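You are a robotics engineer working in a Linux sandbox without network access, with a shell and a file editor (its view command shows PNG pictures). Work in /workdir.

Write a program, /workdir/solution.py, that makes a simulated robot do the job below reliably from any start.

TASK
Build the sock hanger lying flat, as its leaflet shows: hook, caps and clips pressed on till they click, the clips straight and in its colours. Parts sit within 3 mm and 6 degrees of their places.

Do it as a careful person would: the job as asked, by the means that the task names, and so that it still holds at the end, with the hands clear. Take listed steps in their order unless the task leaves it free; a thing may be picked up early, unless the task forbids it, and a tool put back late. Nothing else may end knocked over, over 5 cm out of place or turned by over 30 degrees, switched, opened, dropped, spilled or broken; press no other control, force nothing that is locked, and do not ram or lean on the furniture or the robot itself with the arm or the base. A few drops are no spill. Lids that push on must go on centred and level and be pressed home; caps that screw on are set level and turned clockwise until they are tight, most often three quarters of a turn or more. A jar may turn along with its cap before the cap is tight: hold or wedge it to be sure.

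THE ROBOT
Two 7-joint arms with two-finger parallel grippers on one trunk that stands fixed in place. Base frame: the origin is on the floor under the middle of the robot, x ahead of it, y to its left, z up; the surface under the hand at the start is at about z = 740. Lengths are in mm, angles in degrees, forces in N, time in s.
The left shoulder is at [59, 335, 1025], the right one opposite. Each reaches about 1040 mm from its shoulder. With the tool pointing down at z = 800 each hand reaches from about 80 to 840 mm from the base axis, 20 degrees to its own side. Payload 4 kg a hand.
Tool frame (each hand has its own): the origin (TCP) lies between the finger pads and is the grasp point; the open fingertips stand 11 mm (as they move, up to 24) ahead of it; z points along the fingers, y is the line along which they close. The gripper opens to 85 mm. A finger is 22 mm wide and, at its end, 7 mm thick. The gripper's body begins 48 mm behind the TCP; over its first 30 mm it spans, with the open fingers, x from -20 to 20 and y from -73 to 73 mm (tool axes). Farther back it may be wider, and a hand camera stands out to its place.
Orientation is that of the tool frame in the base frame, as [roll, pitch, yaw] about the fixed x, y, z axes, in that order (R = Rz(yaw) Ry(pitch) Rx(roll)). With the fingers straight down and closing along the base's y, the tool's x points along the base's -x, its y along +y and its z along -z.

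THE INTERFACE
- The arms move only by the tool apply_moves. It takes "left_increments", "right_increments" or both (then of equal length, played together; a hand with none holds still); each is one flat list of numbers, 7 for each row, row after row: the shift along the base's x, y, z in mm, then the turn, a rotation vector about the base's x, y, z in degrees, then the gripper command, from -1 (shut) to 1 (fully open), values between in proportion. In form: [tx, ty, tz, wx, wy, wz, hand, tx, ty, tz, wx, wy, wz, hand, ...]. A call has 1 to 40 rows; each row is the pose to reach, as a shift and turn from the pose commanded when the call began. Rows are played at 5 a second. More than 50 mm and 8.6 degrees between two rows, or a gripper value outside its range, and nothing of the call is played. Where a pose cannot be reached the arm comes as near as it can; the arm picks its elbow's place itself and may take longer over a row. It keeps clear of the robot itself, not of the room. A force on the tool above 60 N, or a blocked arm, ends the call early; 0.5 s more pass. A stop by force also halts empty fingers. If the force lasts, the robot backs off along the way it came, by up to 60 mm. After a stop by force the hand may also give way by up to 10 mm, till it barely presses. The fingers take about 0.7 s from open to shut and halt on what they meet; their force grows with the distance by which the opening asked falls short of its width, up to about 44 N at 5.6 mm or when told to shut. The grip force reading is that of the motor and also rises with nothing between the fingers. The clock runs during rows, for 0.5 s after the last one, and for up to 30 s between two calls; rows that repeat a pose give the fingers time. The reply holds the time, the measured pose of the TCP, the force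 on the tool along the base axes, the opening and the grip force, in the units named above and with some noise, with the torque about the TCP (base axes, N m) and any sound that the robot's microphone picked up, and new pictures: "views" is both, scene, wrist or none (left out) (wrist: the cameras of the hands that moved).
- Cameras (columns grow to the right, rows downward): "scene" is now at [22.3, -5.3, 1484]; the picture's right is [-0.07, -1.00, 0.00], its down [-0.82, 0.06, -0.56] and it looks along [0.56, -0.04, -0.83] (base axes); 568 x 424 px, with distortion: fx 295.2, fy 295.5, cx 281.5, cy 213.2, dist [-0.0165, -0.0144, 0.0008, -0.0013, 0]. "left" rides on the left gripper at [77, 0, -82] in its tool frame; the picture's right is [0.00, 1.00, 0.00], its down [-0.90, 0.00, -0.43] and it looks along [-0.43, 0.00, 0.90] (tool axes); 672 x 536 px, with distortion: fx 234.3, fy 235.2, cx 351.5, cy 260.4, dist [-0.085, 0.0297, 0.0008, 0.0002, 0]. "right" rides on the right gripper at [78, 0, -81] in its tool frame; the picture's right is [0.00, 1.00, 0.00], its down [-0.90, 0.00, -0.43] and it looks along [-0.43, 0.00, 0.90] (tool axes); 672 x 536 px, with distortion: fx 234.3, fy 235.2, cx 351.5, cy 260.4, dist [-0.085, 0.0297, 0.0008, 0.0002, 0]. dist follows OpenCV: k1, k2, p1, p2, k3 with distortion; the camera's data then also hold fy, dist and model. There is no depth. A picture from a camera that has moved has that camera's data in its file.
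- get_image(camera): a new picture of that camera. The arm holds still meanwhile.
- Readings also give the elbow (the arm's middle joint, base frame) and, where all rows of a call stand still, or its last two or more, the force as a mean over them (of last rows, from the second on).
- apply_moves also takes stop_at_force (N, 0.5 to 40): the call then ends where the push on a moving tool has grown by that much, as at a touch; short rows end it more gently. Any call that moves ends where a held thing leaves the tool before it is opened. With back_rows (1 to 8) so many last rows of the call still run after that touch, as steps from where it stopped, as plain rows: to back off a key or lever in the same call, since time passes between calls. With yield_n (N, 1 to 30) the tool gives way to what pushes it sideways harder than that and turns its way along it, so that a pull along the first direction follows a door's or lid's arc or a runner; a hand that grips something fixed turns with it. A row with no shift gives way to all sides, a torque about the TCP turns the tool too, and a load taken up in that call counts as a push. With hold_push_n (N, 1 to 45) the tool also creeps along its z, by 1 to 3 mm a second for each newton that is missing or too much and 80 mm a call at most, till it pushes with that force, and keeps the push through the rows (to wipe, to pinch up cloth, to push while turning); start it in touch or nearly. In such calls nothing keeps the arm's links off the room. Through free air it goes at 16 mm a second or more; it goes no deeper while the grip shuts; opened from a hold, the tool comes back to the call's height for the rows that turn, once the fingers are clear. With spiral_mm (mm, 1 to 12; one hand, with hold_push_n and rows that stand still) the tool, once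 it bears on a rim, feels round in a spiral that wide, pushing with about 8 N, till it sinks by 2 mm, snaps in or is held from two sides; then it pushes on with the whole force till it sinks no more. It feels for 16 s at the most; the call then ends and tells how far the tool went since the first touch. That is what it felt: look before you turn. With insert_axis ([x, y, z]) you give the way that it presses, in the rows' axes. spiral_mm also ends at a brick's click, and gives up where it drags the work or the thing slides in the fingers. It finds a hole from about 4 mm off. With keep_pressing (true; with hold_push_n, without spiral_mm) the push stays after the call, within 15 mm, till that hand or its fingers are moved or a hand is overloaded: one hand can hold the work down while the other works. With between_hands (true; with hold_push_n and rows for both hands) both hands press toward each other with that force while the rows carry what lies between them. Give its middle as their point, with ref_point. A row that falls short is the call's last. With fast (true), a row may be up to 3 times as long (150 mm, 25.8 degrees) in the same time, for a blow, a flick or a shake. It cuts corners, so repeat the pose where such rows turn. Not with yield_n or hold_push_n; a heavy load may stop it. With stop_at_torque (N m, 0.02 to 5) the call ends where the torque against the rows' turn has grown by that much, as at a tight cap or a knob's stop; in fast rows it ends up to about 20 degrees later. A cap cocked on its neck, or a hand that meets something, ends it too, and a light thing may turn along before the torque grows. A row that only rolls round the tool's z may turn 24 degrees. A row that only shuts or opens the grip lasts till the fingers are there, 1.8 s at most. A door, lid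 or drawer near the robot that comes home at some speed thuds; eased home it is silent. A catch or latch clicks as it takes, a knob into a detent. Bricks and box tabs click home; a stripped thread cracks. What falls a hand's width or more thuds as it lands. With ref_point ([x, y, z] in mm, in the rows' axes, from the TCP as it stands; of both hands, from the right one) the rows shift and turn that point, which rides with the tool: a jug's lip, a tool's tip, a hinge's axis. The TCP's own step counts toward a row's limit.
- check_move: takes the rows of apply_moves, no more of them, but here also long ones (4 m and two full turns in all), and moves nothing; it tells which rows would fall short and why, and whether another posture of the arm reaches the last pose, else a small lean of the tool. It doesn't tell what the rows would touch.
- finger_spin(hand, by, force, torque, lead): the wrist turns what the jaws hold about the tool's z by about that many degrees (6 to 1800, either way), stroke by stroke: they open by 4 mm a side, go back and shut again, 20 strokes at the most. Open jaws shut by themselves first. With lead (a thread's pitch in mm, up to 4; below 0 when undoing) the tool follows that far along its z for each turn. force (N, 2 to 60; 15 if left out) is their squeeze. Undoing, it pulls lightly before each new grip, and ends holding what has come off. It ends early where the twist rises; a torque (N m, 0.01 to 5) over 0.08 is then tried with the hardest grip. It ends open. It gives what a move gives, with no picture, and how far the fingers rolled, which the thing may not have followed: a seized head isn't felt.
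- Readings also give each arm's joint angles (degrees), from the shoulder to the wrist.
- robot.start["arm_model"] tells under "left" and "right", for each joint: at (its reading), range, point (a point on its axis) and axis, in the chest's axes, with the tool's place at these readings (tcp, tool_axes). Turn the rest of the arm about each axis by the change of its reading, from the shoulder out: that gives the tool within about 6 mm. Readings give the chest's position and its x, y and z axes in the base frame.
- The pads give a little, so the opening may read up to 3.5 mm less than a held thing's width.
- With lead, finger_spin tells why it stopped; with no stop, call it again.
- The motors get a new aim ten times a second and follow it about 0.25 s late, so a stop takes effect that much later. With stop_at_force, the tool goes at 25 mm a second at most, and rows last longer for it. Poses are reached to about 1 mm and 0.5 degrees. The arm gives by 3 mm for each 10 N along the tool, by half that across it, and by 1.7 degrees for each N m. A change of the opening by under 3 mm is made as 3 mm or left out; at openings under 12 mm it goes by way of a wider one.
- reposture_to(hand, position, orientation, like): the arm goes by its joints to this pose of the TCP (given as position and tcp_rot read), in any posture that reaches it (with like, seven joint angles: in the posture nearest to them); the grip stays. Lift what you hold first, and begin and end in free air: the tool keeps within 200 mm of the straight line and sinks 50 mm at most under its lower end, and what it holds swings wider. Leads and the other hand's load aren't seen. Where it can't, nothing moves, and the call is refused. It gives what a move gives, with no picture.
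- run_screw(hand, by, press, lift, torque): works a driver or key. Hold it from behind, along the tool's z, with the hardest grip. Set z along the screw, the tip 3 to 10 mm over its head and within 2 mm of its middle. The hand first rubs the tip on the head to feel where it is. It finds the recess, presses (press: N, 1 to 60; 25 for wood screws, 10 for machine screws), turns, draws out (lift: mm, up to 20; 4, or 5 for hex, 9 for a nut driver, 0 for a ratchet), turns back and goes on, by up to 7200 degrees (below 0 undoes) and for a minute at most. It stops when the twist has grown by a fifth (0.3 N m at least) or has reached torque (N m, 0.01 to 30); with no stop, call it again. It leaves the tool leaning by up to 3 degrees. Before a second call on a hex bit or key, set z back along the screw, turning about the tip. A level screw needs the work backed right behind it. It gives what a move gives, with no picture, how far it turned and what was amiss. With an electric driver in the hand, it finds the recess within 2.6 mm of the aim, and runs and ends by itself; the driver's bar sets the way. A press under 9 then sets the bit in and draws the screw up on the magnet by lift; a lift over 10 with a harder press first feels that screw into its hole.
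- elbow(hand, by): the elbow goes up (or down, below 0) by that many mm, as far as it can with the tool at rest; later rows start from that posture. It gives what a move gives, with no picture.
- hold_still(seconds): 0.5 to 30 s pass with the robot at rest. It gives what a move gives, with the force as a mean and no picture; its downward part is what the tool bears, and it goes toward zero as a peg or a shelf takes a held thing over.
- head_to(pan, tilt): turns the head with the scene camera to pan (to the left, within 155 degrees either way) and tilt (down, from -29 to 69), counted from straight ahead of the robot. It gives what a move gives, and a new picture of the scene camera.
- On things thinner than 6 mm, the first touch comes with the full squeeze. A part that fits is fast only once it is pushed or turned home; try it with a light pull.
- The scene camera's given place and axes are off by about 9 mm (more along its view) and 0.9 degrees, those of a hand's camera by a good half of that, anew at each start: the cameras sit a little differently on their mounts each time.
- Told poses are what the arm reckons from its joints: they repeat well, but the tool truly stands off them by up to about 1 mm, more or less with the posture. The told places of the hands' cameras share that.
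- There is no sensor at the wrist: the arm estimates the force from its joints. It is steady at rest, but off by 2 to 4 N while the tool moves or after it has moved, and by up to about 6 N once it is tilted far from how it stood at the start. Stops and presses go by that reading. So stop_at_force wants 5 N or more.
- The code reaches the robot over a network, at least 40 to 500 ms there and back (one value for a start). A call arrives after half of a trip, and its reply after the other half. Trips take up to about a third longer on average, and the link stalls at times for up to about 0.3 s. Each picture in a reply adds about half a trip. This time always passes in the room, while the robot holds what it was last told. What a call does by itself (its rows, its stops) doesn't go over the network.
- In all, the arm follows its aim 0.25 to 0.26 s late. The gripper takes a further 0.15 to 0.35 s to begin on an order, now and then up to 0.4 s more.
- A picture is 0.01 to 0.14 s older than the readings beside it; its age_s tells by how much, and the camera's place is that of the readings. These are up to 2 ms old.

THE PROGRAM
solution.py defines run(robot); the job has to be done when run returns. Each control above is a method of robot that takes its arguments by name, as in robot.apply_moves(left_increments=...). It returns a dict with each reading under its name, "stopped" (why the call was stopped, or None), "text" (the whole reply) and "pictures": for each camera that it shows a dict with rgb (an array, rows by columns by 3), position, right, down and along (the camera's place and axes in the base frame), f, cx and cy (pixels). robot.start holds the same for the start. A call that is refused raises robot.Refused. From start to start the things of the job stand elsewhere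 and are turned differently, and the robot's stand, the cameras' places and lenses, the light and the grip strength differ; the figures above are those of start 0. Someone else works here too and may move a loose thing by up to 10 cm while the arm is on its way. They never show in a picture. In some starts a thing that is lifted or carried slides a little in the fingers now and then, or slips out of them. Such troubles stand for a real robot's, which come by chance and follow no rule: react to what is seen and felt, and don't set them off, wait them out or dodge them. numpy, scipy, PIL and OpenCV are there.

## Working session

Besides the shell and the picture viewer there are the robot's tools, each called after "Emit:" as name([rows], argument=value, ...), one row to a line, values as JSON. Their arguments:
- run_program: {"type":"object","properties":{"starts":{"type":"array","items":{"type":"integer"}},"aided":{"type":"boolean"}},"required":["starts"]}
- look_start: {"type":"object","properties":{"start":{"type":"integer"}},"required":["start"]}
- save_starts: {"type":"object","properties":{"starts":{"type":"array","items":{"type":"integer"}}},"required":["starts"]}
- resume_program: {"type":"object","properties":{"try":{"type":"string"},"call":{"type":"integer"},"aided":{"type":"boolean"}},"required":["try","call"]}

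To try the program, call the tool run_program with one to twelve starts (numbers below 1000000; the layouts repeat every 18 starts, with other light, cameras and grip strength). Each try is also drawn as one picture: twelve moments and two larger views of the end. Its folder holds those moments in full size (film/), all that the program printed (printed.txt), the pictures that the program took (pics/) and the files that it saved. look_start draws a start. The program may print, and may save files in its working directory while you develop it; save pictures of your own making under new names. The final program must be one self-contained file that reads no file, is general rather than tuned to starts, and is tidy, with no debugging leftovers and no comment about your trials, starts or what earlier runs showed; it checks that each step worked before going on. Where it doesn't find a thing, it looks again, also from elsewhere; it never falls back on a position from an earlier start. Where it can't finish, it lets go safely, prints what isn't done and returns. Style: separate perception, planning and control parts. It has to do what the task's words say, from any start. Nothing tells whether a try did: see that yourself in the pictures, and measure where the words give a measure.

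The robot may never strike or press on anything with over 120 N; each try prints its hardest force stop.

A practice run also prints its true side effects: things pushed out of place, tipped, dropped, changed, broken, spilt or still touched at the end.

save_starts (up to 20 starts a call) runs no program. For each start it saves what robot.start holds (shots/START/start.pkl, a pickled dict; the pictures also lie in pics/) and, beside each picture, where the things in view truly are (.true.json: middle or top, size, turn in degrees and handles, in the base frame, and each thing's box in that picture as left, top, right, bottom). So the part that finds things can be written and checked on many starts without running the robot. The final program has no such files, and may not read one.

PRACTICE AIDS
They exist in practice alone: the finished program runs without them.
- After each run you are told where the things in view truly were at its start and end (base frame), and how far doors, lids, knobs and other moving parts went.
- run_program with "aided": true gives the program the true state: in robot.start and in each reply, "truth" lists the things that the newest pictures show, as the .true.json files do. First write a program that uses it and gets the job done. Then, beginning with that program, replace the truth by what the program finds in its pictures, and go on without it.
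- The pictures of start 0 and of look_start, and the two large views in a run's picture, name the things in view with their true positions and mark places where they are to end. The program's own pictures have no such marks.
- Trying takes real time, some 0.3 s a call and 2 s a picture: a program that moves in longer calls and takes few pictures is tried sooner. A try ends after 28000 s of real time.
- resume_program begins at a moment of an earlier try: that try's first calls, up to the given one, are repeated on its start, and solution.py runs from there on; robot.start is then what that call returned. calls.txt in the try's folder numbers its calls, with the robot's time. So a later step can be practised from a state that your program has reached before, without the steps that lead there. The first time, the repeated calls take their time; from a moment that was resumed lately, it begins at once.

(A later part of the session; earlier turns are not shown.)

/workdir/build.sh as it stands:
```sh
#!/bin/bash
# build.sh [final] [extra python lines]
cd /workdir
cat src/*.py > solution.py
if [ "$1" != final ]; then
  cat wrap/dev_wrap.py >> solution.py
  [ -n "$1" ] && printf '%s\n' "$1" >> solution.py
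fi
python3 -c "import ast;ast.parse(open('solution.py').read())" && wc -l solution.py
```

View /workdir/v/tmp.png

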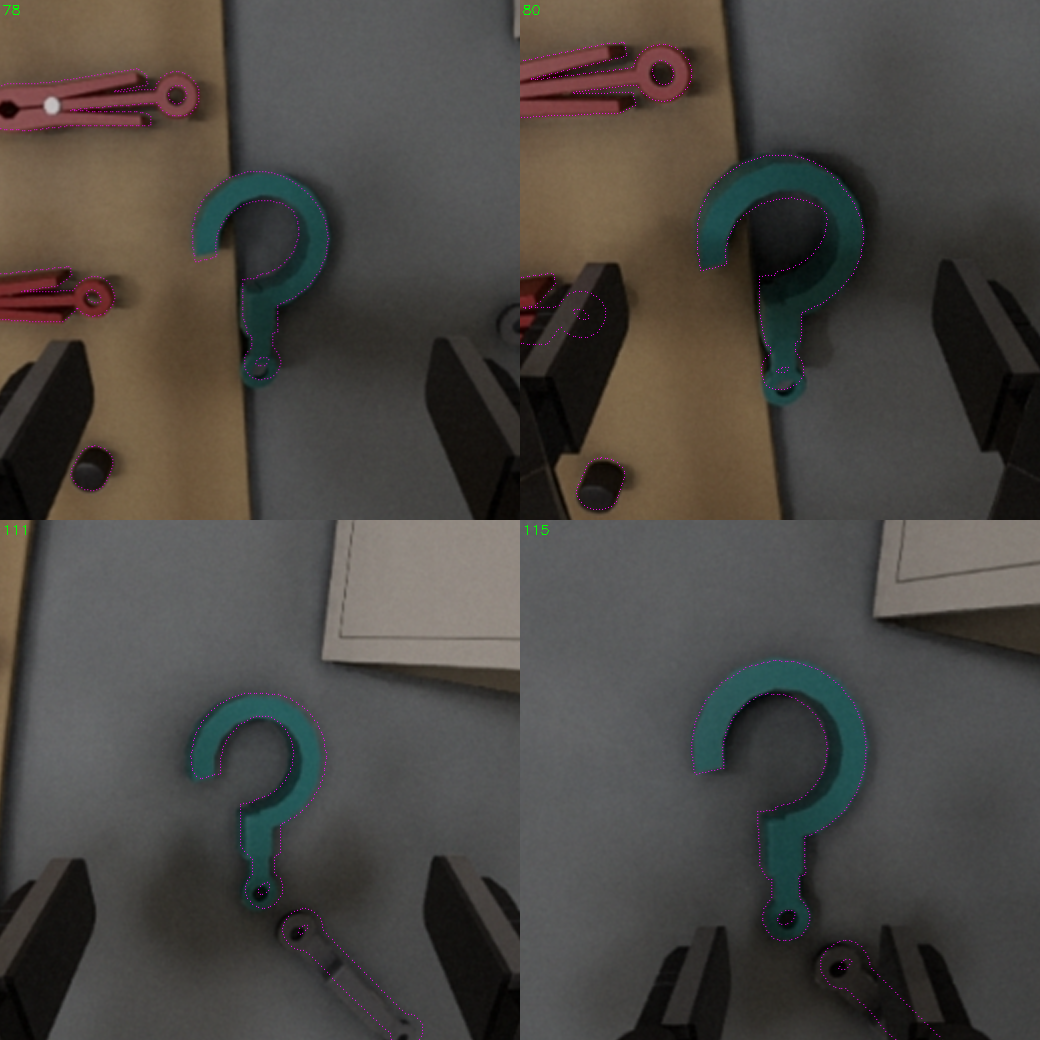

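```bash
cd /workdir && ./build.sh final && cp solution.py final_v4.py; ps aux --sort=-rss | head -4 | cut -c1-150; (for i in $(seq 1 240); do ps -eo rss,cmd --sort=-rss | awk 'NR==2{printf "%d ", $1/1024}'; free -m | awk 'NR==2{print $3}'; sleep 8; done > /tmp/memlog.txt 2>&1 &) 
```

```text
2839 solution.py
USER       PID %CPU %MEM    VSZ   RSS TTY      STAT START   TIME COMMAND
root         1  0.6  0.3  66468 14168 ?        S<Ll Jan03   3:22 /process_api --firecracker-init --addr 0.0.0.0:2024 --max-ws-buffer-size 32768 --bloc
agent    13545  0.0  0.1   7112  4232 ?        R    06:22   0:00 ps aux --sort=-rss
```

Emit:
run_program(starts=[114,115,122,205,314,641,750])

```text
start 114: the program ran to its end; ended at 1329 s after 710 calls; force stops 0; side effects: none; picture: runs/078_start114/film.png
truly, at the start (base frame, mm): white hanger frame middle [715.0, -65.0, 760.0], turned -90.0 degrees; teal hanger bar middle [459.0, -10.0, 753.0], turned -91.0 degrees; grey hanger link middle [751.0, 179.0, 755.0], turned -156.0 degrees; grey hanger link middle [783.0, -471.0, 755.0], turned 34.0 degrees; teal hanger hook middle [808.0, -151.0, 756.0], turned 31.0 degrees; black press cap middle [842.0, -46.0, 748.0], turned -92.0 degrees; black press cap middle [742.0, 387.0, 746.0], turned 175.0 degrees; black press cap middle [746.0, -394.0, 755.0], turned -37.0 degrees; black press cap middle [712.0, -257.0, 755.0], turned -26.0 degrees; red hanger clip middle [601.0, 39.0, 756.0], turned 86.0 degrees; yellow hanger clip middle [506.0, -283.0, 756.0], turned 85.0 degrees; blue hanger clip middle [540.0, 378.0, 756.0], turned 1.0 degrees; blue hanger clip middle [648.0, -396.0, 756.0], turned -88.0 degrees; yellow hanger clip middle [615.0, -489.0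, 756.0], turned 129.0 degrees; red hanger clip middle [627.0, 94.0, 756.0], turned 93.0 degrees; blue hanger clip middle [594.0, -300.0, 756.0], turned -15.0 degrees
truly, at the end (base frame, mm): white hanger frame middle [729.0, -67.0, 760.0], turned -89.0 degrees; teal hanger bar middle [611.0, -68.0, 761.0], turned -89.0 degrees; grey hanger link middle [653.0, 82.0, 766.0], turned -89.0 degrees; grey hanger link middle [657.0, -218.0, 766.0], turned 90.0 degrees; teal hanger hook middle [786.0, -65.0, 756.0], turned -88.0 degrees; black press cap middle [604.0, 82.0, 770.0], turned -73.0 degrees; black press cap middle [701.0, 82.0, 770.0], turned 85.0 degrees; black press cap middle [610.0, -218.0, 770.0], turned -37.0 degrees; black press cap middle [705.0, -217.0, 770.0], turned -26.0 degrees; red hanger clip middle [671.0, -183.0, 756.0], turned -89.0 degrees; yellow hanger clip middle [670.0, -137.0, 756.0], turned -89.0 degrees; blue hanger clip middle [571.0, 46.0, 756.0], turned -88.0 degrees; blue hanger clip middle [575.0, -184.0, 756.0], turned -89.0 degrees; yellow hanger clip middle [573.0, -46.0, 756.0], turned -89.0 degrees; red hanger clip middle [574.0, -138.0, 756.0], turned -89.0 degrees; blue hanger clip middle [670.0, -91.0, 756.0], turned -89.0 degrees
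Trouble: the yellow clip has slipped out of the fingers
Trouble: the blue clip has slipped out of the fingers
Trouble: the yellow clip has slipped out of the fingers
The sock hanger is built.

start 115: the program ran to its end; ended at 991 s after 600 calls; force stops 0; side effects: none; picture: runs/078_start115/film.png
truly, at the start (base frame, mm): white hanger frame middle [665.0, 35.0, 760.0], turned -90.0 degrees; teal hanger bar middle [524.0, 2.0, 760.0], turned 91.0 degrees; grey hanger link middle [737.0, 262.0, 755.0], turned 166.0 degrees; grey hanger link middle [735.0, -201.0, 755.0], turned 69.0 degrees; teal hanger hook middle [758.0, -83.0, 756.0], turned 168.0 degrees; black press cap middle [807.0, 393.0, 746.0], turned 89.0 degrees; black press cap middle [743.0, 61.0, 755.0], turned -126.0 degrees; black press cap middle [699.0, -327.0, 755.0], turned 136.0 degrees; black press cap middle [832.0, -281.0, 746.0], turned 37.0 degrees; red hanger clip middle [469.0, 129.0, 756.0], turned 6.0 degrees; yellow hanger clip middle [471.0, -191.0, 756.0], turned -6.0 degrees; blue hanger clip middle [461.0, 461.0, 756.0], turned -130.0 degrees; blue hanger clip middle [580.0, -270.0, 756.0], turned -90.0 degrees; yellow hanger clip middle [481.0, -411.0, 755.0], turned 7.0 degrees; red hanger clip middle [597.0, 235.0, 756.0], turned -85.0 degrees; blue hanger clip middle [646.0, -181.0, 756.0], turned 172.0 degrees
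truly, at the end (base frame, mm): white hanger frame middle [672.0, 34.0, 760.0], turned -90.0 degrees; teal hanger bar middle [555.0, 35.0, 761.0], turned -90.0 degrees; grey hanger link middle [598.0, 184.0, 766.0], turned 90.0 degrees; grey hanger link middle [599.0, -115.0, 766.0], turned 89.0 degrees; teal hanger hook middle [730.0, 34.0, 756.0], turned -90.0 degrees; black press cap middle [549.0, 185.0, 770.0], turned 68.0 degrees; black press cap middle [647.0, 184.0, 770.0], turned -131.0 degrees; black press cap middle [647.0, -116.0, 770.0], turned 136.0 degrees; black press cap middle [551.0, -115.0, 770.0], turned 39.0 degrees; red hanger clip middle [613.0, -81.0, 756.0], turned -90.0 degrees; yellow hanger clip middle [613.0, -35.0, 756.0], turned -90.0 degrees; blue hanger clip middle [613.0, 11.0, 756.0], turned -90.0 degrees; blue hanger clip middle [516.0, 149.0, 756.0], turned -89.0 degrees; yellow hanger clip middle [516.0, 12.0, 756.0], turned -90.0 degrees; red hanger clip middle [613.0, 149.0, 756.0], turned -89.0 degrees; blue hanger clip middle [517.0, -80.0, 756.0], turned -90.0 degrees
The sock hanger is built.

start 122: the program ran to its end; ended at 1223 s after 693 calls; force stops 0; side effects: none; picture: runs/078_start122/film.png
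truly, at the start (base frame, mm): white hanger frame middle [715.0, -13.0, 760.0], turned -89.0 degrees; teal hanger bar middle [471.0, 79.0, 757.0], turned 84.0 degrees; grey hanger link middle [770.0, 229.0, 755.0], turned 69.0 degrees; grey hanger link middle [781.0, -423.0, 755.0], turned 123.0 degrees; teal hanger hook middle [736.0, -238.0, 756.0], turned -116.0 degrees; black press cap middle [717.0, 420.0, 755.0], turned -44.0 degrees; black press cap middle [752.0, 372.0, 755.0], turned 122.0 degrees; black press cap middle [819.0, -334.0, 755.0], turned 95.0 degrees; black press cap middle [903.0, -295.0, 746.0], turned 21.0 degrees; red hanger clip middle [549.0, 228.0, 756.0], turned 179.0 degrees; yellow hanger clip middle [518.0, -206.0, 756.0], turned -31.0 degrees; blue hanger clip middle [648.0, 124.0, 756.0], turned -9.0 degrees; blue hanger clip middle [625.0, -209.0, 756.0], turned -50.0 degrees; yellow hanger clip middle [503.0, -460.0, 755.0], turned 35.0 degrees; red hanger clip middle [515.0, 379.0, 756.0], turned 140.0 degrees; blue hanger clip middle [602.0, -119.0, 756.0], turned -135.0 degrees
truly, at the end (base frame, mm): white hanger frame middle [725.0, 71.0, 760.0], turned -90.0 degrees; teal hanger bar middle [609.0, 70.0, 761.0], turned -90.0 degrees; grey hanger link middle [652.0, 220.0, 766.0], turned 90.0 degrees; grey hanger link middle [652.0, -80.0, 766.0], turned 90.0 degrees; teal hanger hook middle [783.0, 71.0, 756.0], turned -89.0 degrees; black press cap middle [604.0, -80.0, 770.0], turned -44.0 degrees; black press cap middle [604.0, 220.0, 770.0], turned 122.0 degrees; black press cap middle [700.0, -80.0, 770.0], turned 96.0 degrees; black press cap middle [699.0, 220.0, 770.0], turned 21.0 degrees; red hanger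 clip middle [665.0, 185.0, 756.0], turned -89.0 degrees; yellow hanger clip middle [666.0, 1.0, 756.0], turned -90.0 degrees; blue hanger clip middle [571.0, -44.0, 756.0], turned -91.0 degrees; blue hanger clip middle [666.0, 47.0, 756.0], turned -90.0 degrees; yellow hanger clip middle [570.0, 47.0, 756.0], turned -90.0 degrees; red hanger clip middle [570.0, 139.0, 756.0], turned -89.0 degrees; blue hanger clip middle [666.0, 94.0, 756.0], turned -91.0 degrees
Trouble: the blue clip has slipped out of the fingers
Trouble: the fingers missed the teal bar
Trouble: the yellow clip has slipped out of the fingers
Trouble: the blue clip has slipped out of the fingers
Trouble: the fingers missed the yellow clip
Trouble: the fingers missed the yellow clip
The sock hanger is built.

start 205: the program ran to its end; ended at 1125 s after 677 calls; force stops 0; side effects: none; picture: runs/078_start205/film.png
truly, at the start (base frame, mm): white hanger frame middle [665.0, 35.0, 760.0], turned -90.0 degrees; teal hanger bar middle [524.0, 2.0, 760.0], turned 91.0 degrees; grey hanger link middle [737.0, 262.0, 755.0], turned 166.0 degrees; grey hanger link middle [735.0, -201.0, 755.0], turned 69.0 degrees; teal hanger hook middle [758.0, -83.0, 756.0], turned 168.0 degrees; black press cap middle [807.0, 393.0, 746.0], turned 89.0 degrees; black press cap middle [743.0, 61.0, 755.0], turned -126.0 degrees; black press cap middle [699.0, -327.0, 755.0], turned 136.0 degrees; black press cap middle [832.0, -281.0, 746.0], turned 37.0 degrees; red hanger clip middle [469.0, 129.0, 756.0], turned 6.0 degrees; yellow hanger clip middle [471.0, -191.0, 756.0], turned -6.0 degrees; blue hanger clip middle [461.0, 461.0, 756.0], turned -130.0 degrees; blue hanger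 clip middle [580.0, -270.0, 756.0], turned -90.0 degrees; yellow hanger clip middle [481.0, -411.0, 755.0], turned 7.0 degrees; red hanger clip middle [597.0, 235.0, 756.0], turned -85.0 degrees; blue hanger clip middle [646.0, -181.0, 756.0], turned 172.0 degrees
truly, at the end (base frame, mm): white hanger frame middle [679.0, 37.0, 760.0], turned -91.0 degrees; teal hanger bar middle [562.0, 40.0, 761.0], turned -91.0 degrees; grey hanger link middle [608.0, 189.0, 766.0], turned 89.0 degrees; grey hanger link middle [603.0, -111.0, 766.0], turned 89.0 degrees; teal hanger hook middle [736.0, 37.0, 756.0], turned -90.0 degrees; black press cap middle [560.0, 190.0, 770.0], turned 88.0 degrees; black press cap middle [655.0, 188.0, 770.0], turned -128.0 degrees; black press cap middle [555.0, -110.0, 770.0], turned 36.0 degrees; red hanger clip middle [618.0, -77.0, 756.0], turned -91.0 degrees; yellow hanger clip middle [523.0, 17.0, 756.0], turned -90.0 degrees; blue hanger clip middle [619.0, 15.0, 756.0], turned -91.0 degrees; blue hanger clip middle [525.0, 156.0, 756.0], turned -91.0 degrees; yellow hanger clip middle [620.0, 107.0, 756.0], turned -91.0 degrees; red hanger clip middle [621.0, 153.0, 756.0], turned -91.0 degrees; blue hanger clip middle [522.0, -74.0, 756.0], turned -91.0 degrees; red hanger clip middle [525.0, 109.0, 756.0], turned -91.0 degrees
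Trouble: the work has moved
Trouble: the teal bar has slipped out of the fingers
Trouble: the teal bar has slipped out of the fingers
Trouble: the red clip has slipped out of the fingers
Trouble: the fingers have no room at the frame's clip 5
The sock hanger is built.

start 314: the program ran to its end; ended at 1562 s after 821 calls; force stops 0; side effects: none; picture: runs/078_start314/film.png
truly, at the start (base frame, mm): white hanger frame middle [615.0, 85.0, 760.0], turned -90.0 degrees; teal hanger bar middle [429.0, 85.0, 760.0], turned -90.0 degrees; grey hanger link middle [715.0, 518.0, 755.0], turned -49.0 degrees; grey hanger link middle [889.0, -176.0, 746.0], turned 50.0 degrees; teal hanger hook middle [739.0, -117.0, 754.0], turned -5.0 degrees; black press cap middle [705.0, 324.0, 755.0], turned -147.0 degrees; black press cap middle [621.0, 492.0, 755.0], turned 2.0 degrees; black press cap middle [661.0, -201.0, 755.0], turned -111.0 degrees; black press cap middle [618.0, -281.0, 755.0], turned 113.0 degrees; red hanger clip middle [527.0, 458.0, 756.0], turned 101.0 degrees; yellow hanger clip middle [417.0, -115.0, 756.0], turned 111.0 degrees; blue hanger clip middle [393.0, 304.0, 757.0], turned -84.0 degrees; blue hanger clip middle [530.0, -265.0, 756.0], turned 33.0 degrees; yellow hanger clip middle [450.0, -381.0, 749.0], turned -2.0 degrees; red hanger clip middle [408.0, 538.0, 747.0], turned -80.0 degrees; blue hanger clip middle [543.0, -162.0, 756.0], turned 125.0 degrees
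truly, at the end (base frame, mm): white hanger frame middle [630.0, 73.0, 760.0], turned -90.0 degrees; teal hanger bar middle [513.0, 74.0, 761.0], turned -90.0 degrees; grey hanger link middle [556.0, 223.0, 766.0], turned -90.0 degrees; grey hanger link middle [557.0, -77.0, 766.0], turned 89.0 degrees; teal hanger hook middle [688.0, 73.0, 756.0], turned -89.0 degrees; black press cap middle [605.0, 223.0, 770.0], turned -146.0 degrees; black press cap middle [508.0, 224.0, 770.0], turned 3.0 degrees; black press cap middle [605.0, -77.0, 770.0], turned -110.0 degrees; black press cap middle [509.0, -76.0, 770.0], turned 113.0 degrees; red hanger clip middle [571.0, 188.0, 756.0], turned -90.0 degrees; yellow hanger clip middle [571.0, 4.0, 756.0], turned -90.0 degrees; blue hanger clip middle [474.0, 188.0, 756.0], turned -89.0 degrees; blue hanger clip middle [475.0, -41.0, 756.0], turned -90.0 degrees; yellow hanger clip middle [474.0, 96.0, 756.0], turned -89.0 degrees; red hanger clip middle [474.0, 143.0, 756.0], turned -90.0 degrees; blue hanger clip middle [571.0, 50.0, 756.0], turned -90.0 degrees
Trouble: the fingers missed the teal hook
The sock hanger is built.

start 641: the program ran to its end; ended at 1143 s after 581 calls; force stops 0; side effects: none; picture: runs/078_start641/film.png
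truly, at the start (base frame, mm): white hanger frame middle [615.0, -65.0, 760.0], turned -90.0 degrees; teal hanger bar middle [429.0, -65.0, 760.0], turned -90.0 degrees; grey hanger link middle [635.0, 223.0, 755.0], turned -27.0 degrees; grey hanger link middle [685.0, -491.0, 755.0], turned -12.0 degrees; teal hanger hook middle [705.0, -319.0, 756.0], turned -120.0 degrees; black press cap middle [683.0, 106.0, 755.0], turned 109.0 degrees; black press cap middle [713.0, 223.0, 755.0], turned -40.0 degrees; black press cap middle [751.0, -68.0, 746.0], turned 177.0 degrees; black press cap middle [754.0, -442.0, 746.0], turned -154.0 degrees; red hanger clip middle [431.0, 300.0, 756.0], turned 110.0 degrees; yellow hanger clip middle [585.0, -297.0, 756.0], turned 163.0 degrees; blue hanger clip middle [515.0, 127.0, 756.0], turned 73.0 degrees; blue hanger clip middle [566.0, -370.0, 756.0], turned -77.0 degrees; yellow hanger clip middle [579.0, -490.0, 756.0], turned 164.0 degrees; red hanger clip middle [388.0, 385.0, 753.0], turned -122.0 degrees; blue hanger clip middle [441.0, -270.0, 756.0], turned -102.0 degrees
truly, at the end (base frame, mm): white hanger frame middle [626.0, -64.0, 760.0], turned -90.0 degrees; teal hanger bar middle [509.0, -62.0, 761.0], turned -90.0 degrees; grey hanger link middle [553.0, 87.0, 766.0], turned -90.0 degrees; grey hanger link middle [552.0, -213.0, 766.0], turned -91.0 degrees; teal hanger hook middle [684.0, -64.0, 756.0], turned -91.0 degrees; black press cap middle [602.0, 87.0, 770.0], turned 108.0 degrees; black press cap middle [504.0, 88.0, 770.0], turned -41.0 degrees; black press cap middle [600.0, -213.0, 770.0], turned 176.0 degrees; black press cap middle [504.0, -212.0, 770.0], turned -155.0 degrees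; red hanger clip middle [567.0, 52.0, 756.0], turned -90.0 degrees; yellow hanger clip middle [566.0, -132.0, 756.0], turned -91.0 degrees; blue hanger clip middle [567.0, -40.0, 756.0], turned -91.0 degrees; blue hanger clip middle [470.0, -177.0, 756.0], turned -90.0 degrees; yellow hanger clip middle [470.0, -85.0, 756.0], turned -90.0 degrees; red hanger clip middle [470.0, 7.0, 756.0], turned -90.0 degrees; blue hanger clip middle [566.0, -86.0, 756.0], turned -90.0 degrees
Trouble: the blue clip has slipped out of the fingers
The sock hanger is built.

start 750: the program ran to its end; ended at 1070 s after 626 calls; force stops 0; side effects: none; picture: runs/078_start750/film.png
truly, at the start (base frame, mm): white hanger frame middle [665.0, -15.0, 760.0], turned -90.0 degrees; teal hanger bar middle [479.0, -15.0, 760.0], turned -90.0 degrees; grey hanger link middle [769.0, 138.0, 755.0], turned 118.0 degrees; grey hanger link middle [702.0, -443.0, 755.0], turned -155.0 degrees; teal hanger hook middle [772.0, -129.0, 756.0], turned 95.0 degrees; black press cap middle [901.0, 228.0, 746.0], turned 83.0 degrees; black press cap middle [662.0, 182.0, 755.0], turned 168.0 degrees; black press cap middle [706.0, -335.0, 755.0], turned -87.0 degrees; black press cap middle [809.0, -333.0, 746.0], turned -88.0 degrees; red hanger clip middle [423.0, 158.0, 749.0], turned -89.0 degrees; yellow hanger clip middle [449.0, -236.0, 756.0], turned 128.0 degrees; blue hanger clip middle [605.0, 77.0, 756.0], turned -5.0 degrees; blue hanger clip middle [573.0, -74.0, 756.0], turned -167.0 degrees; yellow hanger clip middle [515.0, -332.0, 756.0], turned -67.0 degrees; red hanger clip middle [573.0, 349.0, 756.0], turned 79.0 degrees; blue hanger clip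 middle [508.0, -432.0, 756.0], turned -60.0 degrees
truly, at the end (base frame, mm): white hanger frame middle [676.0, -16.0, 760.0], turned -90.0 degrees; teal hanger bar middle [559.0, -17.0, 761.0], turned -90.0 degrees; grey hanger link middle [602.0, 133.0, 766.0], turned 91.0 degrees; grey hanger link middle [603.0, -167.0, 766.0], turned -89.0 degrees; teal hanger hook middle [734.0, -16.0, 756.0], turned -89.0 degrees; black press cap middle [651.0, -166.0, 770.0], turned 82.0 degrees; black press cap middle [650.0, 134.0, 770.0], turned 169.0 degrees; black press cap middle [555.0, -167.0, 770.0], turned -87.0 degrees; black press cap middle [554.0, 133.0, 770.0], turned -88.0 degrees; red hanger clip middle [521.0, -86.0, 756.0], turned -90.0 degrees; yellow hanger clip middle [616.0, 52.0, 756.0], turned -89.0 degrees; blue hanger clip middle [616.0, 6.0, 756.0], turned -90.0 degrees; blue hanger clip middle [616.0, -40.0, 756.0], turned -90.0 degrees; yellow hanger clip middle [521.0, 6.0, 756.0], turned -90.0 degrees; red hanger clip middle [616.0, 98.0, 756.0], turned -89.0 degrees; blue hanger clip middle [521.0, -132.0, 756.0], turned -90.0 degrees
Trouble: the red clip has slipped out of the fingers
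The sock hanger is built.
```

Emit:
run_program(starts=[180,181,182,183,184,185])

```text
start 180: the program ran to its end; ended at 1142 s after 702 calls; force stops 0; side effects: none; picture: runs/079_start180/film.png
truly, at the start (base frame, mm): white hanger frame middle [515.0, -15.0, 760.0], turned -90.0 degrees; teal hanger bar middle [329.0, -15.0, 760.0], turned -90.0 degrees; grey hanger link middle [610.0, 408.0, 755.0], turned -35.0 degrees; grey hanger link middle [555.0, -405.0, 755.0], turned -90.0 degrees; teal hanger hook middle [631.0, -113.0, 756.0], turned -53.0 degrees; black press cap middle [505.0, 447.0, 746.0], turned 147.0 degrees; black press cap middle [661.0, 118.0, 746.0], turned -161.0 degrees; black press cap middle [606.0, -205.0, 755.0], turned 31.0 degrees; black press cap middle [738.0, -378.0, 746.0], turned 84.0 degrees; red hanger clip middle [416.0, 39.0, 756.0], turned 10.0 degrees; yellow hanger clip middle [262.0, -233.0, 749.0], turned -78.0 degrees; blue hanger clip middle [425.0, 160.0, 756.0], turned -135.0 degrees; blue hanger clip middle [387.0, -307.0, 756.0], turned 175.0 degrees; yellow hanger clip middle [490.0, -242.0, 756.0], turned -25.0 degrees; red hanger clip middle [430.0, 360.0, 756.0], turned -90.0 degrees; blue hanger clip middle [301.0, -347.0, 756.0], turned 85.0 degrees
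truly, at the end (base frame, mm): white hanger frame middle [527.0, -20.0, 760.0], turned -89.0 degrees; teal hanger bar middle [410.0, -20.0, 761.0], turned -89.0 degrees; grey hanger link middle [451.0, 129.0, 766.0], turned -90.0 degrees; grey hanger link middle [455.0, -171.0, 766.0], turned -90.0 degrees; teal hanger hook middle [585.0, -19.0, 756.0], turned -89.0 degrees; black press cap middle [403.0, 129.0, 770.0], turned 135.0 degrees; black press cap middle [500.0, 130.0, 770.0], turned 46.0 degrees; black press cap middle [503.0, -170.0, 770.0], turned 61.0 degrees; black press cap middle [407.0, -171.0, 770.0], turned 84.0 degrees; red hanger clip middle [466.0, 94.0, 756.0], turned -89.0 degrees; yellow hanger clip middle [371.0, 2.0, 756.0], turned -89.0 degrees; blue hanger clip middle [467.0, 3.0, 756.0], turned -90.0 degrees; blue hanger clip middle [373.0, -136.0, 756.0], turned -89.0 degrees; yellow hanger clip middle [468.0, -90.0, 756.0], turned -89.0 degrees; red hanger clip middle [370.0, 48.0, 756.0], turned -89.0 degrees; blue hanger clip middle [370.0, 94.0, 756.0], turned -89.0 degrees
Trouble: the red clip has moved
The sock hanger is built.

start 181: the program ran to its end; ended at 931 s after 592 calls; force stops 0; side effects: none; picture: runs/079_start181/film.png
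truly, at the start (base frame, mm): white hanger frame middle [700.0, 85.0, 760.0], turned -89.0 degrees; teal hanger bar middle [514.0, 83.0, 760.0], turned -89.0 degrees; grey hanger link middle [765.0, 479.0, 755.0], turned 98.0 degrees; grey hanger link middle [785.0, -315.0, 755.0], turned -178.0 degrees; teal hanger hook middle [778.0, -137.0, 756.0], turned -43.0 degrees; black press cap middle [873.0, 442.0, 746.0], turned 81.0 degrees; black press cap middle [774.0, 279.0, 755.0], turned -176.0 degrees; black press cap middle [739.0, -336.0, 755.0], turned 174.0 degrees; black press cap middle [840.0, -226.0, 746.0], turned -2.0 degrees; red hanger clip middle [611.0, 128.0, 756.0], turned -17.0 degrees; yellow hanger clip middle [629.0, -333.0, 756.0], turned -46.0 degrees; blue hanger clip middle [563.0, 283.0, 756.0], turned -159.0 degrees; blue hanger clip middle [523.0, -143.0, 756.0], turned 80.0 degrees; yellow hanger clip middle [671.0, -232.0, 756.0], turned 139.0 degrees; red hanger clip middle [509.0, 410.0, 756.0], turned -40.0 degrees; blue hanger clip middle [643.0, -141.0, 756.0], turned 69.0 degrees
truly, at the end (base frame, mm): white hanger frame middle [710.0, 86.0, 760.0], turned -89.0 degrees; teal hanger bar middle [593.0, 83.0, 761.0], turned -89.0 degrees; grey hanger link middle [633.0, 234.0, 766.0], turned 91.0 degrees; grey hanger link middle [640.0, -66.0, 766.0], turned -89.0 degrees; teal hanger hook middle [768.0, 87.0, 756.0], turned -89.0 degrees; black press cap middle [585.0, 233.0, 770.0], turned 81.0 degrees; black press cap middle [681.0, 235.0, 770.0], turned -174.0 degrees; black press cap middle [592.0, -67.0, 770.0], turned 174.0 degrees; black press cap middle [688.0, -65.0, 770.0], turned -1.0 degrees; red hanger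 clip middle [556.0, 13.0, 756.0], turned -89.0 degrees; yellow hanger clip middle [554.0, 105.0, 756.0], turned -89.0 degrees; blue hanger clip middle [650.0, 107.0, 756.0], turned -88.0 degrees; blue hanger clip middle [557.0, -33.0, 756.0], turned -89.0 degrees; yellow hanger clip middle [652.0, 15.0, 756.0], turned -88.0 degrees; red hanger clip middle [553.0, 151.0, 756.0], turned -88.0 degrees; blue hanger clip middle [651.0, 61.0, 756.0], turned -89.0 degrees
The sock hanger is built.

start 182: the program ran to its end; ended at 1328 s after 878 calls; force stops 0; side effects: none; picture: runs/079_start182/film.png
truly, at the start (base frame, mm): white hanger frame middle [615.0, 35.0, 760.0], turned -90.0 degrees; teal hanger bar middle [429.0, 35.0, 760.0], turned -90.0 degrees; grey hanger link middle [711.0, 188.0, 755.0], turned -14.0 degrees; grey hanger link middle [815.0, -351.0, 746.0], turned -5.0 degrees; teal hanger hook middle [629.0, -239.0, 756.0], turned 13.0 degrees; black press cap middle [641.0, 290.0, 755.0], turned 59.0 degrees; black press cap middle [607.0, 302.0, 755.0], turned -156.0 degrees; black press cap middle [672.0, -116.0, 755.0], turned -80.0 degrees; black press cap middle [758.0, -257.0, 746.0], turned -96.0 degrees; red hanger clip middle [439.0, 369.0, 756.0], turned 169.0 degrees; yellow hanger clip middle [396.0, -184.0, 756.0], turned 110.0 degrees; blue hanger clip middle [436.0, 258.0, 756.0], turned -98.0 degrees; blue hanger clip middle [504.0, -11.0, 756.0], turned 67.0 degrees; yellow hanger clip middle [564.0, -408.0, 755.0], turned 1.0 degrees; red hanger clip middle [567.0, 484.0, 754.0], turned -129.0 degrees; blue hanger clip middle [520.0, -298.0, 756.0], turned 176.0 degrees
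truly, at the end (base frame, mm): white hanger frame middle [773.0, 64.0, 760.0], turned -60.0 degrees; teal hanger bar middle [679.0, -7.0, 760.0], turned -61.0 degrees; grey hanger link middle [639.0, 152.0, 766.0], turned -52.0 degrees; grey hanger link middle [787.0, -110.0, 765.0], turned -51.0 degrees; teal hanger hook middle [823.0, 93.0, 755.0], turned -60.0 degrees; black press cap middle [677.0, 182.0, 771.0], turned 88.0 degrees; black press cap middle [602.0, 122.0, 770.0], turned -127.0 degrees; black press cap middle [749.0, -139.0, 770.0], turned -70.0 degrees; red hanger clip middle [581.0, 288.0, 756.0], turned -90.0 degrees; yellow hanger clip middle [687.0, 95.0, 757.0], turned -60.0 degrees; blue hanger clip middle [589.0, 75.0, 756.0], turned -60.0 degrees; blue hanger clip middle [733.0, 15.0, 756.0], turned -61.0 degrees; yellow hanger clip middle [662.0, -31.0, 763.0], turned -94.0 degrees; red hanger clip middle [612.0, 35.0, 756.0], turned -60.0 degrees; blue hanger clip middle [710.0, 55.0, 757.0], turned -61.0 degrees; red hanger clip middle [778.0, -65.0, 755.0], turned -61.0 degrees
Trouble: the blue clip has slipped out of the fingers
Trouble: the yellow clip has slipped out of the fingers
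Trouble: the pin for the bar's clip 2 wasn't found
Trouble: the yellow clip has slipped out of the fingers
Trouble: the work can't be found
Trouble: the work can't be found
Trouble: the work can't be found
Trouble: the work can't be found
Trouble: the work can't be found
Trouble: the work can't be found
Trouble: the work can't be found
Trouble: the work can't be found
Trouble: the work can't be found
Trouble: the work can't be found
Trouble: the work can't be found
Trouble: the work can't be found
Trouble: the work can't be found
Trouble: the work can't be found
Trouble: the work can't be found
Trouble: the work can't be found
Trouble: the work can't be found
Trouble: the work can't be found
Trouble: the work can't be found
Trouble: the work can't be found
Trouble: the work can't be found
Trouble: the work can't be found
Stopped: too much went wrong
Not done: the bar's clip 4, the bar's clip 5

start 183: the program ran to its end; ended at 1335 s after 634 calls; force stops 0; side effects: none; picture: runs/079_start183/film.png
truly, at the start (base frame, mm): white hanger frame middle [666.0, 85.0, 760.0], turned -90.0 degrees; teal hanger bar middle [488.0, 124.0, 760.0], turned -89.0 degrees; grey hanger link middle [763.0, 501.0, 755.0], turned 147.0 degrees; grey hanger link middle [850.0, -178.0, 746.0], turned -66.0 degrees; teal hanger hook middle [725.0, -259.0, 756.0], turned -23.0 degrees; black press cap middle [807.0, 179.0, 746.0], turned -172.0 degrees; black press cap middle [730.0, 288.0, 755.0], turned 8.0 degrees; black press cap middle [663.0, -229.0, 755.0], turned -169.0 degrees; black press cap middle [808.0, -357.0, 746.0], turned -81.0 degrees; red hanger clip middle [457.0, 415.0, 756.0], turned -1.0 degrees; yellow hanger clip middle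 [546.0, 152.0, 756.0], turned 158.0 degrees; blue hanger clip middle [636.0, 312.0, 756.0], turned 123.0 degrees; blue hanger clip middle [498.0, -137.0, 756.0], turned -77.0 degrees; yellow hanger clip middle [441.0, -331.0, 756.0], turned -133.0 degrees; red hanger clip middle [580.0, 460.0, 756.0], turned -90.0 degrees; blue hanger clip middle [493.0, -77.0, 756.0], turned 106.0 degrees
truly, at the end (base frame, mm): white hanger frame middle [670.0, 81.0, 760.0], turned -90.0 degrees; teal hanger bar middle [552.0, 80.0, 761.0], turned -90.0 degrees; grey hanger link middle [596.0, 231.0, 766.0], turned 90.0 degrees; grey hanger link middle [596.0, -69.0, 766.0], turned -90.0 degrees; teal hanger hook middle [728.0, 81.0, 756.0], turned -90.0 degrees; black press cap middle [548.0, 230.0, 770.0], turned -171.0 degrees; black press cap middle [644.0, 231.0, 770.0], turned 11.0 degrees; black press cap middle [645.0, -69.0, 770.0], turned -168.0 degrees; black press cap middle [548.0, -70.0, 770.0], turned -18.0 degrees; red hanger clip middle [611.0, -34.0, 756.0], turned -90.0 degrees; yellow hanger clip middle [611.0, 12.0, 756.0], turned -90.0 degrees; blue hanger clip middle [514.0, 195.0, 756.0], turned -89.0 degrees; blue hanger clip middle [611.0, 58.0, 756.0], turned -90.0 degrees; yellow hanger clip middle [514.0, 57.0, 756.0], turned -90.0 degrees; red hanger clip middle [514.0, 149.0, 756.0], turned -90.0 degrees; blue hanger clip middle [610.0, 104.0, 756.0], turned -90.0 degrees
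The sock hanger is built.

start 184: the program ran to its end; ended at 1052 s after 611 calls; force stops 0; side effects: none; picture: runs/079_start184/film.png
truly, at the start (base frame, mm): white hanger frame middle [617.0, -57.0, 760.0], turned -89.0 degrees; teal hanger bar middle [411.0, -45.0, 760.0], turned -104.0 degrees; grey hanger link middle [772.0, 266.0, 751.0], turned 69.0 degrees; grey hanger link middle [774.0, -408.0, 751.0], turned 144.0 degrees; teal hanger hook middle [648.0, -283.0, 756.0], turned -125.0 degrees; black press cap middle [672.0, 319.0, 755.0], turned -108.0 degrees; black press cap middle [691.0, 192.0, 755.0], turned 61.0 degrees; black press cap middle [759.0, -277.0, 746.0], turned 106.0 degrees; black press cap middle [696.0, -352.0, 755.0], turned 34.0 degrees; red hanger clip middle [527.0, 382.0, 756.0], turned -48.0 degrees; yellow hanger clip middle [521.0, -217.0, 756.0], turned 23.0 degrees; blue hanger clip middle [500.0, 279.0, 756.0], turned -92.0 degrees; blue hanger clip middle [545.0, -318.0, 756.0], turned 101.0 degrees; yellow hanger clip middle [417.0, -256.0, 756.0], turned -81.0 degrees; red hanger clip middle [522.0, 315.0, 756.0], turned -89.0 degrees; blue hanger clip middle [565.0, -460.0, 756.0], turned -30.0 degrees
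truly, at the end (base frame, mm): white hanger frame middle [625.0, -55.0, 760.0], turned -88.0 degrees; teal hanger bar middle [508.0, -59.0, 761.0], turned -88.0 degrees; grey hanger link middle [547.0, 92.0, 766.0], turned 92.0 degrees; grey hanger link middle [556.0, -207.0, 766.0], turned -88.0 degrees; teal hanger hook middle [683.0, -54.0, 756.0], turned -88.0 degrees; black press cap middle [500.0, 90.0, 770.0], turned -105.0 degrees; black press cap middle [596.0, 94.0, 770.0], turned 63.0 degrees; black press cap middle [508.0, -209.0, 770.0], turned -133.0 degrees; black press cap middle [604.0, -206.0, 770.0], turned 36.0 degrees; red hanger clip middle [472.0, -130.0, 756.0], turned -88.0 degrees; yellow hanger clip middle [564.0, 12.0, 756.0], turned -88.0 degrees; blue hanger clip middle [473.0, -175.0, 756.0], turned -88.0 degrees; blue hanger clip middle [566.0, -80.0, 756.0], turned -89.0 degrees; yellow hanger clip middle [568.0, -126.0, 756.0], turned -89.0 degrees; red hanger clip middle [468.0, 8.0, 756.0], turned -88.0 degrees; blue hanger clip middle [565.0, -34.0, 756.0], turned -88.0 degrees
Trouble: the fingers met something at the blue clip
The sock hanger is built.

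start 185: the program ran to its end; ended at 3330 s after 1678 calls; force stops 0; side effects: none; picture: runs/079_start185/film.png
truly, at the start (base frame, mm): white hanger frame middle [715.0, -65.0, 760.0], turned -90.0 degrees; teal hanger bar middle [529.0, -65.0, 760.0], turned -90.0 degrees; grey hanger link middle [728.0, 356.0, 755.0], turned 84.0 degrees; grey hanger link middle [854.0, -494.0, 748.0], turned 1.0 degrees; teal hanger hook middle [765.0, -315.0, 756.0], turned -90.0 degrees; black press cap middle [817.0, 60.0, 755.0], turned -173.0 degrees; black press cap middle [857.0, 241.0, 746.0], turned 101.0 degrees; black press cap middle [858.0, -234.0, 746.0], turned 110.0 degrees; black press cap middle [730.0, -390.0, 755.0], turned -90.0 degrees; red hanger clip middle [618.0, 107.0, 756.0], turned -180.0 degrees; yellow hanger clip middle [642.0, -464.0, 756.0], turned -74.0 degrees; blue hanger clip middle [559.0, 304.0, 756.0], turned -9.0 degrees; blue hanger clip middle [663.0, -318.0, 756.0], turned -98.0 degrees; yellow hanger clip middle [531.0, -510.0, 756.0], turned -178.0 degrees; red hanger clip middle [694.0, 285.0, 756.0], turned -60.0 degrees; blue hanger clip middle [514.0, -323.0, 756.0], turned -48.0 degrees
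truly, at the end (base frame, mm): white hanger frame middle [717.0, -65.0, 760.0], turned -90.0 degrees; teal hanger bar middle [598.0, -65.0, 760.0], turned -90.0 degrees; grey hanger link middle [641.0, 85.0, 765.0], turned 90.0 degrees; grey hanger link middle [576.0, -444.0, 757.0], turned -90.0 degrees; teal hanger hook middle [774.0, -64.0, 756.0], turned -90.0 degrees; black press cap middle [817.0, 60.0, 755.0], turned -172.0 degrees; black press cap middle [857.0, 241.0, 746.0], turned 101.0 degrees; black press cap middle [858.0, -234.0, 746.0], turned 110.0 degrees; black press cap middle [731.0, -390.0, 755.0], turned -90.0 degrees; red hanger clip middle [566.0, 134.0, 756.0], turned 173.0 degrees; yellow hanger clip middle [643.0, -464.0, 756.0], turned -74.0 degrees; blue hanger clip middle [559.0, 304.0, 756.0], turned -9.0 degrees; blue hanger clip middle [664.0, -318.0, 756.0], turned -98.0 degrees; yellow hanger clip middle [531.0, -510.0, 756.0], turned -178.0 degrees; red hanger clip middle [694.0, 285.0, 756.0], turned -60.0 degrees; blue hanger clip middle [514.0, -323.0, 756.0], turned -48.0 degrees
Trouble: the red clip has moved
Stopped: the job makes no headway
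Not done: the right link, the frame's left cap, the frame's right cap, the bar's left cap, the bar's right cap, the frame's clip 1, the frame's clip 2, the frame's clip 3, the frame's clip 4, the frame's clip 5, the frame's clip 6, the bar's clip 1, the bar's clip 2, the bar's clip 3, the bar's clip 4, the bar's clip 5, the bar's clip 6
```

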